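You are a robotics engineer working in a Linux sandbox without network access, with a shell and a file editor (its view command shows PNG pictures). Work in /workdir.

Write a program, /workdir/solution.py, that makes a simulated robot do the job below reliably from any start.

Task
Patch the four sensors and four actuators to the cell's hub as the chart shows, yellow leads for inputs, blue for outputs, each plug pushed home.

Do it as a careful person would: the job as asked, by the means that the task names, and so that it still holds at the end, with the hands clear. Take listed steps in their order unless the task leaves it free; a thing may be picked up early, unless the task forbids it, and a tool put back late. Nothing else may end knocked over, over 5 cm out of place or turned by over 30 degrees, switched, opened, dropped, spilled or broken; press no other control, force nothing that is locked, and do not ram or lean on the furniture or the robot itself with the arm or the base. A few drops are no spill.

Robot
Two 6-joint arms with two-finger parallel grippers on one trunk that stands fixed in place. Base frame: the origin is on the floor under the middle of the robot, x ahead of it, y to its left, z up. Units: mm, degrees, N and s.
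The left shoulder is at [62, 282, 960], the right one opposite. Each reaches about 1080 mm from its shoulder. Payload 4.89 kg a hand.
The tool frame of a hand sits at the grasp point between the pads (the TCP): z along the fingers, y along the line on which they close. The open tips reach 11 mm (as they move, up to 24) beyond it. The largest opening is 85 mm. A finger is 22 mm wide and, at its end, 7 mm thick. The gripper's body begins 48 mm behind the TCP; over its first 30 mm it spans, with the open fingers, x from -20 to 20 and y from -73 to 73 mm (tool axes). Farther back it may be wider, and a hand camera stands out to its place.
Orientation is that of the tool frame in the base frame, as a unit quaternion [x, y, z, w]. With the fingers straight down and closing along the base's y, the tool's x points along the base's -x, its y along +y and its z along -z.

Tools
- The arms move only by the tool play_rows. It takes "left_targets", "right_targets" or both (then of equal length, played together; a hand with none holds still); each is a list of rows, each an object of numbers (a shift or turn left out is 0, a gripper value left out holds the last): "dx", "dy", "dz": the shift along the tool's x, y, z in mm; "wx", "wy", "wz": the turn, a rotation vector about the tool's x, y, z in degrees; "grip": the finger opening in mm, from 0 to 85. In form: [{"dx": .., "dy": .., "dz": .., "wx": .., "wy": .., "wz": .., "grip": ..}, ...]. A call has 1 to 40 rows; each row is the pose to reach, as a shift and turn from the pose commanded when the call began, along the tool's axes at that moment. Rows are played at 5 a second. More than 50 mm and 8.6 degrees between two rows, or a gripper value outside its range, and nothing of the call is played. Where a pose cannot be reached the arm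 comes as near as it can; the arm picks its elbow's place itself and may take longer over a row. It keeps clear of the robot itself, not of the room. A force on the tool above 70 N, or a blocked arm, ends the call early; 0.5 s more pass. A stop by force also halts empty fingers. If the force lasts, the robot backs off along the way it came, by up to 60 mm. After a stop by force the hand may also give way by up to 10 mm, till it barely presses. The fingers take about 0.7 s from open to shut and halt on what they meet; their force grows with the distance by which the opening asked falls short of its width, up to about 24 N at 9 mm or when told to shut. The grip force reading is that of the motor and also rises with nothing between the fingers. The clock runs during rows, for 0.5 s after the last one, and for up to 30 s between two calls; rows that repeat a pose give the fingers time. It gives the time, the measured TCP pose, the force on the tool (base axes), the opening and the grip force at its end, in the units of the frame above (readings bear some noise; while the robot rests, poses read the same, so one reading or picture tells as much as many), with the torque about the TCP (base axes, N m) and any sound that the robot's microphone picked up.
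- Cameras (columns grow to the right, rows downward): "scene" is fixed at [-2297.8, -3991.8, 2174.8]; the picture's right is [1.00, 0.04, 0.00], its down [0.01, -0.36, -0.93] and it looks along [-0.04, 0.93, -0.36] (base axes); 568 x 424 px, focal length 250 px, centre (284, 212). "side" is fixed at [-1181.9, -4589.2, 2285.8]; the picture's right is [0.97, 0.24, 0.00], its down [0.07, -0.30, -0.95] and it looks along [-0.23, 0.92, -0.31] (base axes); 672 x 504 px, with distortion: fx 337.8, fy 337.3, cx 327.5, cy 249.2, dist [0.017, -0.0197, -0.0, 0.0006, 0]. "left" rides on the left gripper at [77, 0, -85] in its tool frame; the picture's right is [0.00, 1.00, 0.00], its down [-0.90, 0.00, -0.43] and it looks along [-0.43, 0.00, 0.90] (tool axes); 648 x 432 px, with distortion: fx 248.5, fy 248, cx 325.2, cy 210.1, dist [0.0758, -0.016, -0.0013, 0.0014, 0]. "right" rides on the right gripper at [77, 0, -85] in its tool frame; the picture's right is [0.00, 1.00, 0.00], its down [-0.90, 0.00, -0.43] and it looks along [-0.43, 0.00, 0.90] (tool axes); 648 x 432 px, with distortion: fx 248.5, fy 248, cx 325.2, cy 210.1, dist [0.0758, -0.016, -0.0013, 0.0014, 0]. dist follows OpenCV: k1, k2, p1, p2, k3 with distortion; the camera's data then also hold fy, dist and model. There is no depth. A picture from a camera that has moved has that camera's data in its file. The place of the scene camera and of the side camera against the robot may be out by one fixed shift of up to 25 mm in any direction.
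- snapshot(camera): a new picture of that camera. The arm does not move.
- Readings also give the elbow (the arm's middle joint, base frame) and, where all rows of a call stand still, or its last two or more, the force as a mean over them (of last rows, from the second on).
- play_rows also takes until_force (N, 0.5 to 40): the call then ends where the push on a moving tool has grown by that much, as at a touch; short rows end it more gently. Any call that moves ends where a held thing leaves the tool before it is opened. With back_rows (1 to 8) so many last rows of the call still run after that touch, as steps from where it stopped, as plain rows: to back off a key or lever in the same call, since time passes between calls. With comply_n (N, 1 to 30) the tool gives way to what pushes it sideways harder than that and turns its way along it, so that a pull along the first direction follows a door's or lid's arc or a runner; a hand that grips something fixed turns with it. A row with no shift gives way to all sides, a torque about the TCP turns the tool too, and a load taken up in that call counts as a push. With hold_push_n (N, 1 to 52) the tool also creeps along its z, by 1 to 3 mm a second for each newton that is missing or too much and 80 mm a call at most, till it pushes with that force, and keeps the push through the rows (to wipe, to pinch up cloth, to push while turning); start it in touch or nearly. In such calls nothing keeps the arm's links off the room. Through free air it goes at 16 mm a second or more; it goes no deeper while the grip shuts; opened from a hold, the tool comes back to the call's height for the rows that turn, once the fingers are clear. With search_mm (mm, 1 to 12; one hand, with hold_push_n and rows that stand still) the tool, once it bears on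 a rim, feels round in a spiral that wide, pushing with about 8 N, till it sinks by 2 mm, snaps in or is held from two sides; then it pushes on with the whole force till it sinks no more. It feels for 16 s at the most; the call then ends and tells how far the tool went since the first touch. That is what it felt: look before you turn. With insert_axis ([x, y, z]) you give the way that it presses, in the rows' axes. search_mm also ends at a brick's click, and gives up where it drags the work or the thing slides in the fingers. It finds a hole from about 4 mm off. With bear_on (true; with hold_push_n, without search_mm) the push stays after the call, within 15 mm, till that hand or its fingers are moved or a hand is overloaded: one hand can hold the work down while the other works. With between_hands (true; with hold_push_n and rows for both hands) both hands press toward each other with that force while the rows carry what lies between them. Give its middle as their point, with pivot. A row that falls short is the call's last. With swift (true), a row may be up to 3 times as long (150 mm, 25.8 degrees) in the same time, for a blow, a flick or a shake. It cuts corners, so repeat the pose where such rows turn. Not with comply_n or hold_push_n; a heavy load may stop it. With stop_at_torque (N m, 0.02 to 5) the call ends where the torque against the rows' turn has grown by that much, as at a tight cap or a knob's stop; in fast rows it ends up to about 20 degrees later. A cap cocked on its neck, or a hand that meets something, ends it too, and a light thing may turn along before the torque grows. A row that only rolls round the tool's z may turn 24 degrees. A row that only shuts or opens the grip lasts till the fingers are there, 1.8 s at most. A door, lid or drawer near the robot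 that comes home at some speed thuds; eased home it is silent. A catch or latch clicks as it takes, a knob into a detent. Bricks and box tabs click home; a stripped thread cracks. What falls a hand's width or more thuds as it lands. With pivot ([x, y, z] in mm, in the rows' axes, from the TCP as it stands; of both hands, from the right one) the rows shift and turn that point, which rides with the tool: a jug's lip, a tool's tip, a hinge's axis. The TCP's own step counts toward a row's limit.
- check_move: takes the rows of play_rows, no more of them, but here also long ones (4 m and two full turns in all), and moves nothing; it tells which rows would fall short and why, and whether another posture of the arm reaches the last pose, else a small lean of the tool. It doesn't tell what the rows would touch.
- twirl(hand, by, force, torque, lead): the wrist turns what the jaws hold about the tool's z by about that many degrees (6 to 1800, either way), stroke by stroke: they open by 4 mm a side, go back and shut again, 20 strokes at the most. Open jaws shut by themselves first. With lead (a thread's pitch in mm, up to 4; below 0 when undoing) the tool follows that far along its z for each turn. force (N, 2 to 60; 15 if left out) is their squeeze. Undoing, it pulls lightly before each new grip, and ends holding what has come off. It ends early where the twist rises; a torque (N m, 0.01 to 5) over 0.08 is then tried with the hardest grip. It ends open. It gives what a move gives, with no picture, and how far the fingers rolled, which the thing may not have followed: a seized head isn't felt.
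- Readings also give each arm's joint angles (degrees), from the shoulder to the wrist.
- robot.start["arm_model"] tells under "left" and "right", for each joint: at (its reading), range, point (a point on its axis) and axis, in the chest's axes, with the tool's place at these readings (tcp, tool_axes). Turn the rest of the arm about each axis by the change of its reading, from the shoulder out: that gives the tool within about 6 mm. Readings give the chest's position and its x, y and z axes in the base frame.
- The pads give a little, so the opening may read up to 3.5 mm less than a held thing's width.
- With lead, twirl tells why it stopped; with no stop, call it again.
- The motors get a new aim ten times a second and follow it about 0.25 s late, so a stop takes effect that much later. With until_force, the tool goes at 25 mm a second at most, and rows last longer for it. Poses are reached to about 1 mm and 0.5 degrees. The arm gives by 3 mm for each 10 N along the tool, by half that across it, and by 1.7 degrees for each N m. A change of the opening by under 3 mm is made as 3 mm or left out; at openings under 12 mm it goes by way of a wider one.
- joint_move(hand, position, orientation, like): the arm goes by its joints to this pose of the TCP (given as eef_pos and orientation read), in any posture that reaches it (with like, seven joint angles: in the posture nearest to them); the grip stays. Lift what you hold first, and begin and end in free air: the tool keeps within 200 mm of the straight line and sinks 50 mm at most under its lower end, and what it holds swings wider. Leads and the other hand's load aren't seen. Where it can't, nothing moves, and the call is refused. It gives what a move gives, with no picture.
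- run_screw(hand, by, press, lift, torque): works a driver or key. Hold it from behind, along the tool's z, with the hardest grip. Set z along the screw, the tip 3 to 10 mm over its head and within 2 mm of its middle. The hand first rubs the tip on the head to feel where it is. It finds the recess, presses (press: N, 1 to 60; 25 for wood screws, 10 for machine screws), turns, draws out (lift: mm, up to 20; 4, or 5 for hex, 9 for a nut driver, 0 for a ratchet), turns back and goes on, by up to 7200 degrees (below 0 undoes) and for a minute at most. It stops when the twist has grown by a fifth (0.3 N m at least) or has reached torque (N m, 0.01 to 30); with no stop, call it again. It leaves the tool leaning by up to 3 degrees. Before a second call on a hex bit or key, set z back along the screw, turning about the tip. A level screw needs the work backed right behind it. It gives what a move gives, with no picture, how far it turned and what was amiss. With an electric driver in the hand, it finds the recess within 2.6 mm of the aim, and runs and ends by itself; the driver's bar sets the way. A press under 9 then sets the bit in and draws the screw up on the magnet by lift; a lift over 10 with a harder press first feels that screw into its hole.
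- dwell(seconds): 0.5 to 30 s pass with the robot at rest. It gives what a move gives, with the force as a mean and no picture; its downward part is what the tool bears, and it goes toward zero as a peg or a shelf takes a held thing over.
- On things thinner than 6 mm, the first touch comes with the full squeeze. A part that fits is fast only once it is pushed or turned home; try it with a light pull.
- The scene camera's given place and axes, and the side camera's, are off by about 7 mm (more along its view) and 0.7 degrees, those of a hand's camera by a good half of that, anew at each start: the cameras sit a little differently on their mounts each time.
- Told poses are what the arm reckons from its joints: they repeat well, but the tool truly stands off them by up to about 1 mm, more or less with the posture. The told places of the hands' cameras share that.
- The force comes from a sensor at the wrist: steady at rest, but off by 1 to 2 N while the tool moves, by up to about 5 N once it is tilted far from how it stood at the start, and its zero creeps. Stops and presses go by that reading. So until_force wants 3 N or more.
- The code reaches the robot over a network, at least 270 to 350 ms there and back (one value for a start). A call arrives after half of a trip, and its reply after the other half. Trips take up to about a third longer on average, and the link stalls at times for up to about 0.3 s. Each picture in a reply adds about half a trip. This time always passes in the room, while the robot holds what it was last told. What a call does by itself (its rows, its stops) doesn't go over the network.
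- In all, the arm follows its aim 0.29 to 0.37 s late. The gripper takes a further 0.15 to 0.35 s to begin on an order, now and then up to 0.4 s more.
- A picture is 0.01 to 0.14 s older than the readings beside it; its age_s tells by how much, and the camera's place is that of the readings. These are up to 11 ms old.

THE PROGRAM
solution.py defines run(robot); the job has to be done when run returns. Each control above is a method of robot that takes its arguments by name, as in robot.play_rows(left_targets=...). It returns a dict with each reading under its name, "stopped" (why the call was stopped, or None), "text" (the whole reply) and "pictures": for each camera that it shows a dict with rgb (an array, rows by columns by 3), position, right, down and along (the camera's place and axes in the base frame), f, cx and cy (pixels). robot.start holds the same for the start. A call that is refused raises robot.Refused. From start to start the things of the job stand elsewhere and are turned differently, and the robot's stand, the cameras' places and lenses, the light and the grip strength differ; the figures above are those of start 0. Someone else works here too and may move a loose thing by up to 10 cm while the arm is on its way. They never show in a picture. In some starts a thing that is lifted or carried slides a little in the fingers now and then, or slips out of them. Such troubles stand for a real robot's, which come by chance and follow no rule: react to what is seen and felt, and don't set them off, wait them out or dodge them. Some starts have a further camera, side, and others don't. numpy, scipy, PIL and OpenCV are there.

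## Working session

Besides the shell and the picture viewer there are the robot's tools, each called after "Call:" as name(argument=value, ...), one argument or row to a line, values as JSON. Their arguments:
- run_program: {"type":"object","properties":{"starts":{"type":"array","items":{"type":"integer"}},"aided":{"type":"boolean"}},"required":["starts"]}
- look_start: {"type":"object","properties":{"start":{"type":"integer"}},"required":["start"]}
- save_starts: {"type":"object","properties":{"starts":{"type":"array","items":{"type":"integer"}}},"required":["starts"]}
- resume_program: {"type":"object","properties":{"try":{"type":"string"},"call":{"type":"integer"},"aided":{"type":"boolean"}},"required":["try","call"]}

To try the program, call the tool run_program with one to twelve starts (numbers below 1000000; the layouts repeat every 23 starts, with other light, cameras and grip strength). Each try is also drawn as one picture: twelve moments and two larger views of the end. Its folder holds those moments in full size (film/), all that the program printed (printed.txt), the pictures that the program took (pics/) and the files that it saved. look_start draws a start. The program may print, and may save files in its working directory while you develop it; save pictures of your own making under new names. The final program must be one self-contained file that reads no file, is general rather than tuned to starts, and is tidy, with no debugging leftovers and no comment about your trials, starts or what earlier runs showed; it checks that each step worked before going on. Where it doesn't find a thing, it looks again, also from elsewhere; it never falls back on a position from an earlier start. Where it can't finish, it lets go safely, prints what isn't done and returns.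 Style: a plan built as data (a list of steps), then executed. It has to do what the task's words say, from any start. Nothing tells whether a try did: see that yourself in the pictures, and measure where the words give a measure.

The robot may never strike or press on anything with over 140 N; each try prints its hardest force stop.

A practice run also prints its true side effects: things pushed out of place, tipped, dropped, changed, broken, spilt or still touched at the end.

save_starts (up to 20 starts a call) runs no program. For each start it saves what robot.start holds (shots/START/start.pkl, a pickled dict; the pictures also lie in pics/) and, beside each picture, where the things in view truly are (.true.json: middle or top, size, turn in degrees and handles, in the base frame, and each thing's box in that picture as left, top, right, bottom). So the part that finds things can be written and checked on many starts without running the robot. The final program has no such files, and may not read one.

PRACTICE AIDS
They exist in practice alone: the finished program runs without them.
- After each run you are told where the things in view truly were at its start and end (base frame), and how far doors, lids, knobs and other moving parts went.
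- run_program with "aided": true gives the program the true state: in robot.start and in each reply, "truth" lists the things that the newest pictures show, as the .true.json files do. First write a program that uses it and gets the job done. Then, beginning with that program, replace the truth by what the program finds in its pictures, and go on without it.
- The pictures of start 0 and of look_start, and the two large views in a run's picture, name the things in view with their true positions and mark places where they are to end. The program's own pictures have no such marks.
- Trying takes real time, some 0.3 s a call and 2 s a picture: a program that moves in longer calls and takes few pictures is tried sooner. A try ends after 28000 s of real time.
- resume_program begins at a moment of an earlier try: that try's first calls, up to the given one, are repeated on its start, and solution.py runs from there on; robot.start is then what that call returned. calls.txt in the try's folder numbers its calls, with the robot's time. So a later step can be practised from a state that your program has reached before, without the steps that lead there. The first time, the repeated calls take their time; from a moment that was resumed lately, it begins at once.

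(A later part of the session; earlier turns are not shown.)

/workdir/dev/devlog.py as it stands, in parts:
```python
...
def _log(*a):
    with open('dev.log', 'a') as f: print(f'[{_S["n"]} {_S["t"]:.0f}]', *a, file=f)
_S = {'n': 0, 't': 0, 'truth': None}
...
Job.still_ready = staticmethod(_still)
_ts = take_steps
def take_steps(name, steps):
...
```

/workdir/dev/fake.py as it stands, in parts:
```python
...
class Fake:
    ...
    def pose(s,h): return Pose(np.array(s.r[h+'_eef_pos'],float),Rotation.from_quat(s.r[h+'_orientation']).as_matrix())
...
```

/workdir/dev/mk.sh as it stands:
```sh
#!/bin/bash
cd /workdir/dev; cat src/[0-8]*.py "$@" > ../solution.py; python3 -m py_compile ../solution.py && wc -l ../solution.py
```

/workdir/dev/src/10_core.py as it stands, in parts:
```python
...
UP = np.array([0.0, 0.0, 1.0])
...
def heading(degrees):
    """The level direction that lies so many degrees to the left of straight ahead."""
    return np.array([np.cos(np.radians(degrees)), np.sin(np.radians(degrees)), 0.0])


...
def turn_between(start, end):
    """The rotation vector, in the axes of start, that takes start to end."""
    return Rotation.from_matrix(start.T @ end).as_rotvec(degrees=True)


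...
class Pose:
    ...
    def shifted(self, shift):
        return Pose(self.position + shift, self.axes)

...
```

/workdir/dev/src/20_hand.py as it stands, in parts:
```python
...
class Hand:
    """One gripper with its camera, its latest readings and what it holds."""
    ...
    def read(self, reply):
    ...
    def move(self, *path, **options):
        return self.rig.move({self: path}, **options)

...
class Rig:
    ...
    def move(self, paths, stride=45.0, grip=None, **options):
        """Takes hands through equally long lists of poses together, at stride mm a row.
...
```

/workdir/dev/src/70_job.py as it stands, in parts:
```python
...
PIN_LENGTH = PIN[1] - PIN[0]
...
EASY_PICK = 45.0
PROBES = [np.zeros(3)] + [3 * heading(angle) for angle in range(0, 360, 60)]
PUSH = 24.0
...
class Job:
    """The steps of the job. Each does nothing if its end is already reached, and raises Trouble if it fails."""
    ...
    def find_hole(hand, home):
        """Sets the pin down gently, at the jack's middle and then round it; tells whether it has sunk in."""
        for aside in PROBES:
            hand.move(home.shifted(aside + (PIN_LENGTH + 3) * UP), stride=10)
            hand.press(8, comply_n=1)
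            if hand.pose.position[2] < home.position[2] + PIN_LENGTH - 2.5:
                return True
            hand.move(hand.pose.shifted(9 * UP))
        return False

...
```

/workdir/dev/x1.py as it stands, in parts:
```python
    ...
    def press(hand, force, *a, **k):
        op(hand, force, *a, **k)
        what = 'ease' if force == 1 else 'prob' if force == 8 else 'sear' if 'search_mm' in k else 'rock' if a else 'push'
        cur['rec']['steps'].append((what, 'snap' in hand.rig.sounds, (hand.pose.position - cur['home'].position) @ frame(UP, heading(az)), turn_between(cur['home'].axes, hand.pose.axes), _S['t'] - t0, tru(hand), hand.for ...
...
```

```bash
cd /workdir/dev; cat src/50_plug.py src/60_grasp.py
```

```text
# ---------------------------------------------------------------- plugs

# A plug's parts as (from, to, radius), along its axis from the middle of the coloured body toward the pin.
BODY, COLLAR, PIN = (-10.5, 10.5, 6.5), (10.5, 18.5, 5.75), (18.5, 27.5, 2.25)
SLEEVE = [(-14.5, -10.5, 3.6), (-18.5, -14.5, 3.0), (-24.0, -18.5, 2.1)]
PLUG_RADIUS, CORD_RADIUS = BODY[2], 1.7
LEVEL_AXES = [heading(angle) for angle in range(0, 360, 15)]
HANGING_AXES = [-UP] + [unit(1.3 * heading(angle) - UP) for angle in range(0, 360, 45)]
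GOOD_FIT = 0.2


@dataclass
class Plug:
    centre: np.ndarray
    axis: np.ndarray
    misfit: float = 0.0

    def at(self, along):
        return self.centre + np.multiply.outer(along, self.axis)

    def seen_from(self, pose):
        return Plug(pose.local(self.centre), self.axis @ pose.axes, self.misfit)

    def carried_by(self, pose):
        return Plug(pose.world(self.centre), pose.axes @ self.axis, self.misfit)


class Patch:
    """The part of a view round a plug's supposed place, to compare with the plug's outline."""

    def __init__(self, view, colour, plug, margin, soft):
        self.origin = view.camera.position
        sight = frame(plug.centre - self.origin, plug.axis + 1e-6)
        step = 0.7
        points = plug.centre + grid(np.arange(-24, 24, step), np.arange(-14, 14.1, step), [0])[:, :, 0] @ sight.T
        self.rays = unit(points - self.origin)
        near = np.max(self.depths(plug, [BODY, (-17.0, 14.0, 3.0)]), axis=0) > -margin
        near &= view.sample(view.clear, points) > 0.99
        self.pixel = 1 / view.scale(plug.centre)
        self.rays = self.rays[near]
        soft = max(soft, 0.8 * self.pixel)
        self.blur = 2.8 * soft
        self.seen = cv2.GaussianBlur(view.sample(view.tint(colour), points), (0, 0), soft / step)[near]

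    def depths(self, plug, parts):
        """How far each ray lies inside the outline of each part."""
        offset = plug.centre - self.origin
        cos = self.rays @ plug.axis
        sin = np.sqrt(np.maximum(1 - cos * cos, 1e-4))
        across = np.abs(self.rays @ np.cross(offset, plug.axis)) / sin
        along = (self.rays @ offset * cos - plug.axis @ offset) / sin
        return [np.minimum(radius - across, (end - start) / 2 * sin - np.abs(along - (start + end) / 2 * sin)
                           + np.abs(cos) * np.sqrt(np.maximum(radius ** 2 - across ** 2, 0)))
                for start, end, radius in parts]

    def expected(self, plug, swell):
        """The plug's colour along each ray, where it spreads by swell pixels beyond the outline."""
        collar, *coloured = self.depths(plug, [COLLAR, BODY, *SLEEVE])
        depth = np.max(coloured, axis=0)
        if plug.axis @ (plug.centre - self.origin) < 0:
            depth = np.minimum(depth, -collar)
        return np.clip(0.5 + (depth + swell * self.pixel) / self.blur, 0, 1)


def plug_misfit(views, colour, plug, swell=0.0):
    """The share of the plug's outline that each view contradicts; not a number where it doesn't show the plug."""
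    shares = []
    for view in views:
        patch = Patch(view, colour, plug, 2.5, 0)
        expected = patch.expected(plug, swell)
        shown = view.sample(view.clear, plug.at([-8, 0, 8])).min() > 0.5 and expected.sum() > 50
        shares.append(np.abs(expected - patch.seen).sum() / expected.sum() if shown else np.nan)
    return np.array(shares)


def fit_plug(views, colour, guess, give=30.0, swing=1.0):
    """Moves the plug till its outline agrees with the views. It is tied to the guess, by give (mm, along
    the base's axes) and by swing (the same for its direction)."""
    across = frame_about(guess.axis)[:, :2]

    def unpack(values):
        return Plug(guess.centre + values[:3], unit(guess.axis + across @ values[3:5] / 15))

    def misfit(values):
        plug = unpack(values)
        return np.concatenate([patch.expected(plug, np.tanh(values[5])) - patch.seen for patch in patches]
                              + [values[:3] / give, (plug.axis - guess.axis) / swing, 3 * values[5:]])

    values = np.zeros(6)
    for margin, soft in ((6, 1.5), (3, 0)):
        patches = [Patch(view, colour, unpack(values), margin, soft) for view in views]
        values = least_squares(lambda step: misfit(values + step - 1), np.ones(6), diff_step=0.02,
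                               max_nfev=12, xtol=1e-3).x + values - 1
    plug = unpack(values)
    shares = plug_misfit(views, colour, plug, np.clip(values[5], -0.6, 0.3))
    plug.misfit = np.inf if np.isnan(shares).all() else float(np.nanmean(shares))
    return plug


def rough_plug(views, colour, centre, axes):
    """The plug near this point, along one of the axes, that best explains the colour round it."""
    marks = np.array([(along, across, 1) for along in (-8, 0, 8) for across in (-4, 4)] + [(-15, 0, 2), (-21, 0, 1)]
                     + [(along, across, -1) for along in (-6, 6) for across in (-9.5, 9.5)]
                     + [(16, 0, -2), (22, 0, -2), (-17, -7, -1), (-17, 7, -1)])
    guesses = [Plug(centre + shift * axis, axis) for axis in axes for shift in (-4, 0, 4)]
    spines = np.array([guess.at(marks[:, 0]) for guess in guesses])
    scores = 0
    for view in views:
        sideways = unit(np.cross([guess.axis + 1e-6 for guess in guesses], centre - view.camera.position))
        scores = scores + view.sample(view.tint(colour), spines + marks[:, 1:2] * sideways[:, None]) @ marks[:, 2]
    return guesses[np.argmax(scores)]


def find_plugs(views, colour, points, axes):
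    """The plugs whose middles lie among the points and which point roughly along one of the axes, best first."""
    points = points.reshape(-1, 3)
    errors = np.zeros(len(points))
    for view in views:
        coloured = np.pad(view.tint(colour) * view.clear > 0.5, 1).astype(np.uint8)
        thickness = cv2.distanceTransform(coloured, cv2.DIST_L2, 5)[1:-1, 1:-1]
        radii = (view.sample(thickness, points) - 0.5) / view.scale(points)
        errors = np.maximum(errors, np.abs(radii - PLUG_RADIUS))
        points, errors = points[errors < 3], errors[errors < 3]
    plugs = []
    while len(points) and len(plugs) < 24:
        centre = points[errors.argmin()]
        plugs.append(fit_plug(views, colour, rough_plug(views, colour, centre, axes)))
        apart = np.linalg.norm(points - centre, axis=1) > 12
        points, errors = points[apart], errors[apart]
    plugs = sorted((plug for plug in plugs if plug.misfit < 2 * GOOD_FIT), key=lambda plug: plug.misfit)
    return [plug for n, plug in enumerate(plugs) if all(distance(plug.centre, other.centre) > 10 for other in plugs[:n])]


def settled(plug, bench):
    """The plug laid flat on the bench, if that is about where it was seen."""
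    if plug.centre[2] > bench + PLUG_RADIUS + 3 or abs(plug.axis[2]) > 0.25:
        return plug
    return Plug(plug.centre * [1, 1, 0] + (bench + PLUG_RADIUS) * UP, unit(plug.axis * [1, 1, 0]), plug.misfit)


def trace_cord(views, colour, plug, height):
    """Follows a lying plug's cord at this height. Gives points 12 mm apart, each with the way toward the plug."""
    point, toward = plug.at(-20) * [1, 1, 0] + height * UP, unit(plug.axis * [1, 1, 0])
    for _ in range(6):
        ways = turn(np.outer(np.arange(-36, 37, 2), UP)) @ toward
        points = point - ways[:, None] * np.arange(6, 21, 2)[:, None]
        strengths = np.min([view.sample(view.tint(colour), points).mean(1) for view in views], axis=0)
        if strengths.max() < 0.4:
            return
        toward = unit(np.maximum(strengths - 0.8 * strengths.max(), 0) @ ways)
        point = point - 12 * toward
        yield point, toward


def body_end(view, colour, plug):
    """How far the coloured body's front end lies beyond where it should, along the axis; None if it isn't seen."""
    toward, sideways, _ = frame(plug.axis, view.camera.position - plug.centre).T
    along = np.arange(-6, 19, 0.25)
    strip = plug.at(along)[:, None] + PLUG_RADIUS * toward + np.outer(np.arange(-2.5, 2.6), sideways)
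    brightness = view.sample(view.rgb, strip).max(-1).mean(1) + 1
    profile = view.sample(view.tint(colour), strip).mean(1) * np.minimum(brightness / np.median(brightness[:48]), 1)
    drop = np.correlate(profile, np.r_[np.ones(16), -np.ones(16)] / 16, "valid")
    return along[drop.argmax() + 16] - BODY[1] if drop.max() > 0.35 else None


def stands_at(view, colour, plug):
    """Whether the picture shows a plug in this very place."""
    sunk = body_end(view, colour, plug)
    return sunk is not None and abs(sunk) < 2.6 and view.sample(view.tint(colour), plug.at(np.arange(-9, 5))).min() > 0.4


def unrest(first, second, colour, plug):
    """The share of the plug's outline that differs between two pictures from one place."""
    sideways = unit(np.cross(plug.axis, plug.centre - first.camera.position))
    points = plug.at(np.arange(-14, 15))[:, None] + np.outer(np.arange(-10, 11), sideways)
    before, after = (view.sample(view.tint(colour), points) for view in (first, second))
    return np.abs(after - before).sum() / (2 * PLUG_RADIUS * (BODY[1] - BODY[0]))


def axis_plane(view, plug):
    """The normal of the plane through the camera and the plug's axis, from the sharp edges along its sides."""
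    stations = np.array([(along, radius) for start, end, radius in (PIN, COLLAR, BODY, *SLEEVE)
                         for along in np.arange(start + 1, end - 0.9)])
    sideways = unit(np.cross(plug.axis, plug.centre - view.camera.position))
    step, across = 0.1, np.arange(-12, 12, 0.1)
    points = plug.at(stations[:, 0])[:, None] + np.outer(across, sideways)
    colours = gaussian_filter1d(view.sample(view.rgb.astype(np.float32), points), 0.4 / step, axis=1, order=1)
    edges = np.sqrt(np.linalg.norm(colours, axis=-1)) * view.sample(view.clear, points)
    lines = grid(np.arange(-1.5, 1.51, 0.05), np.arange(-0.13, 0.131, 0.004)).reshape(-1, 2)
    middles = lines[:, :1] + lines[:, 1:] * stations[:, 0]
    strength = sum(edges[np.arange(len(stations)), np.rint((middles + sign * stations[:, 1] + 12) / step).astype(int)]
                   for sign in (-1, 1))
    offset, slope = lines[strength.sum(1).argmax()]
    return unit(np.cross(plug.axis + slope * sideways, plug.centre + offset * sideways - view.camera.position))


def sharpened(views, plug):
    """The plug, its axis moved onto the line in which the views' planes through it meet."""
    normals = np.array([axis_plane(view, plug) for view in views])
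    axis = np.linalg.svd(normals)[2][-1]
    gaps = [normal @ (view.camera.position - plug.centre) for normal, view in zip(normals, views)]
    shift = np.linalg.lstsq(np.vstack([normals, plug.axis]), [*gaps, 0], rcond=None)[0]
    return Plug(plug.centre + shift, axis * np.sign(axis @ plug.axis), plug.misfit)


# ---------------------------------------------------------------- grasps

# An upright plug is held by a leaning hand, so that its cord passes beside the palm.
LEAN = 35.0
HOLD_POINT = np.array([-3.0, 0.0, 14.0])
HOLD_ABOVE_MIDDLE = 2.5
PICK_OPENING, PASS_OPENING, CATCH_OPENING = 20.0, 26.0, 44.0
# What stands in a hand's way, as boxes (middle, half size) in the board's frame.
OBSTACLES = np.array([[(-6, 0, -36), (140, 182, 4)],
                      [(0, 0, -17), (122, 143, 17)],
                      [(22, 161, 0), (100, 16, 34)],
                      [(-100, 161, -15), (20, 16, 19)],
                      [(0, -161, 0), (122, 15, 34)],
                      [(330, 0, 0), (145, 240, 60)],
                      [(345, 0, 150), (130, 240, 150)],
                      [(400, 0, 150), (110, 900, 190)]], float)
# Hands over a lying lead: turned by (skew, lean, pitch), the fingertips reaching so far below a plug's axis.
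PICK_TURNS = [(skew, lean, pitch, bite) for skew in (0, -15, 15)
              for lean, pitch, bite in ((0, 0, 5.0), (-10, 0, 3.3), (10, 0, 3.3), (0, 15, 2.4), (0, 30, 0.0))]


def leaning(azimuth, lean=LEAN):
    """The axes of a hand whose body and camera lean toward the azimuth."""
    return frame(-np.cos(np.radians(lean)) * UP - np.sin(np.radians(lean)) * heading(azimuth), heading(azimuth))


def swing_onto(start, end):
    """The smallest rotation that takes one direction to another."""
    return turn(unit(np.cross(start, end) + 1e-9) * angle_between(start, end))


def holding(point, azimuth, lean=LEAN):
    return Pose.placing(HOLD_POINT, point, leaning(azimuth, lean))


def upright_grasp(plug, azimuth):
    """The pose that takes a hanging or standing plug from this azimuth, leaning clear of its cord."""
    lean = LEAN + np.clip(90 - angle_between(plug.axis, heading(azimuth)), 0, 7)
    return Pose.placing(HOLD_POINT, plug.at(-HOLD_ABOVE_MIDDLE), swing_onto(-UP, plug.axis) @ leaning(azimuth, lean))


def backed(grasp, gap):
    """An upright grasp drawn back from the plug, square to its axis."""
    return grasp.shifted(gap * grasp.axes @ leaning(0)[0])


def presenting(plug, point, azimuth):
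    """The pose in which a plug, given in the tool's frame, points straight down with its middle at the point."""
    axes = leaning(azimuth)
    return Pose.placing(plug.centre, point, swing_onto(axes @ plug.axis, -UP) @ axes)


def hand_outline(opening):
    """Points all over the fingers and the camera, in the tool frame."""
    lines = [np.linspace(start, end, 9) for part in finger_parts(opening) for start, end in combinations(part, 2)]
    return np.vstack(lines + [grid([65, 98], [-18, 18], [-84, -110]).reshape(-1, 3)])


def intrusion(points, board):
    """How deep the points reach into the things on and behind the board; below zero if they keep clear."""
    return (OBSTACLES[:, 1] - np.abs(board.local(points)[:, None] - OBSTACLES[:, 0])).min(-1).max()


def clearance(points, plugs):
    """How far the points stay from these plugs."""
    spines = [plug.at(np.arange(-11, 22, 4)) for plug in plugs]
    return min((cdist(points, spine).min() - PLUG_RADIUS for spine in spines), default=np.inf)


def clutter(views, point, axis):
    """The share of the fingertips' places beside this point of a lying lead that other leads take up."""
    spots = grid(np.arange(-12, 13, 4), [-19, -16, -13, -10, 10, 13, 16, 19]) @ [axis, unit(np.cross(UP, axis))]
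    return min(sum(view.sample(view.tint(colour), point + spots).mean() for colour in SIDES) for view in views)


def flat_grasps(colour, plug, others, views, board):
    """Ways to take a lying lead from above, by its plug or else by the cord behind it.

    Each is a cost that grows with what is in the way, a pose, and the width of what the fingers will close on."""
    bench = bench_height(board)
    others = [other for other in others if 10 < distance(other.centre, plug.centre) < 150]
    places = [(abs(slide) / 2, plug.at(slide), plug.axis, PLUG_RADIUS) for slide in (0, -7, 7)]
    if plug.centre[2] < bench + 10:
        places += [(20 + 2 * n, point + 3.7 * UP, axis, CORD_RADIUS)
                   for n, (point, axis) in enumerate(trace_cord(views, colour, plug, bench + CORD_RADIUS))]
    outline = hand_outline(PICK_OPENING)
    for cost, point, axis, radius in places:
        cost += 100 * clutter(views, point, axis) + 60 * plug.misfit + angle_between(axis, axis * [1, 1, 0]) / 2
        for skew, lean, pitch, bite in PICK_TURNS:
            along = turn(skew * UP) @ axis
            axes = turn(lean * along) @ frame(np.cross(along, np.cross(along, UP)), along) @ turn(-pitch * LEFT)
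            pose = Pose.placing(np.array([0, 0, fingertip_reach(0) - bite]), point, axes)
            points = pose.world(outline)
            depth = intrusion(points, board)
            if depth < -1 and (radius == PLUG_RADIUS or lean == pitch == 0):
                crowding = 2 * max(depth + 6, 0) + 5 * max(3 - clearance(points[outline[:, 2] > 0], others), 0)
                yield cost + crowding + (abs(skew) + abs(lean) + pitch) / 2 + abs(pose.roll) / 10, pose, 2 * radius


def catching_azimuth(hand, plug, azimuth):
    """The azimuth nearest to this one from which the hand can take a hanging plug, or None.

    A bent cord tilts the plug, and the hand with it: the hand has to stay beside the cord and on its own side."""
    for aside in sorted(range(-60, 61, 15), key=abs):
        grasp = upright_grasp(plug, azimuth + aside)
        sideward, _, downward = -UP @ grasp.axes
        if (downward > 0.2 and sideward > 0.6 * downward and hand.side * grasp.axes[1, 2] < 0.1
                and intrusion(grasp.world(hand_outline(CATCH_OPENING)), hand.board) < -10
                and hand.reaches(grasp) and hand.reaches(backed(grasp, 70))):
            return azimuth + aside
    return None
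```

```bash
cd /workdir/dev; python3 - <<'E'
p='src/70_job.py'; s=open(p).read()
s=s.replace('''PROBES = [np.zeros(3)] + [3 * heading(angle) for angle in range(0, 360, 60)]''','''PROBES = [np.zeros(3), *(3 * heading(angle) for angle in range(0, 360, 60)), np.zeros(3)]''')
s=s.replace('''        for aside in PROBES:
            hand.move(home.shifted(aside + (PIN_LENGTH + 3) * UP), stride=10)
            hand.press(8, comply_n=1)
            if hand.pose.position[2] < home.position[2] + PIN_LENGTH - 2.5:
                return True
''','''        rim = home.position[2] + PIN_LENGTH + 1
        for aside in PROBES:
            hand.move(home.shifted(aside + (PIN_LENGTH + 3) * UP), stride=10)
            hand.press(8, comply_n=1)
            if hand.pose.position[2] < rim - 1.4:
                return True
            rim = max(rim, hand.pose.position[2])
''')
open(p,'w').write(s)
p='devlog.py'; s=open(p).read()
s=s.replace('''_ts = take_steps''','''_fh = Job.find_hole
def _find(hand, home): _S['home'] = home; return _fh(hand, home)
Job.find_hole = staticmethod(_find)
_op = Hand.press
def _press(hand, force, *a, **k):
    _op(hand, force, *a, **k)
    if 'home' in _S: _log('   PRESS', hand.name, force, 'rock' if a else '', 'snap' in hand.rig.sounds, hand.pose.position - _S['home'].position, turn_between(_S['home'].axes, hand.pose.axes))
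Hand.press = _press
_ts = take_steps''')
open(p,'w').write(s)
E
./mk.sh devlog.py
```

```text
1522 ../solution.py
```

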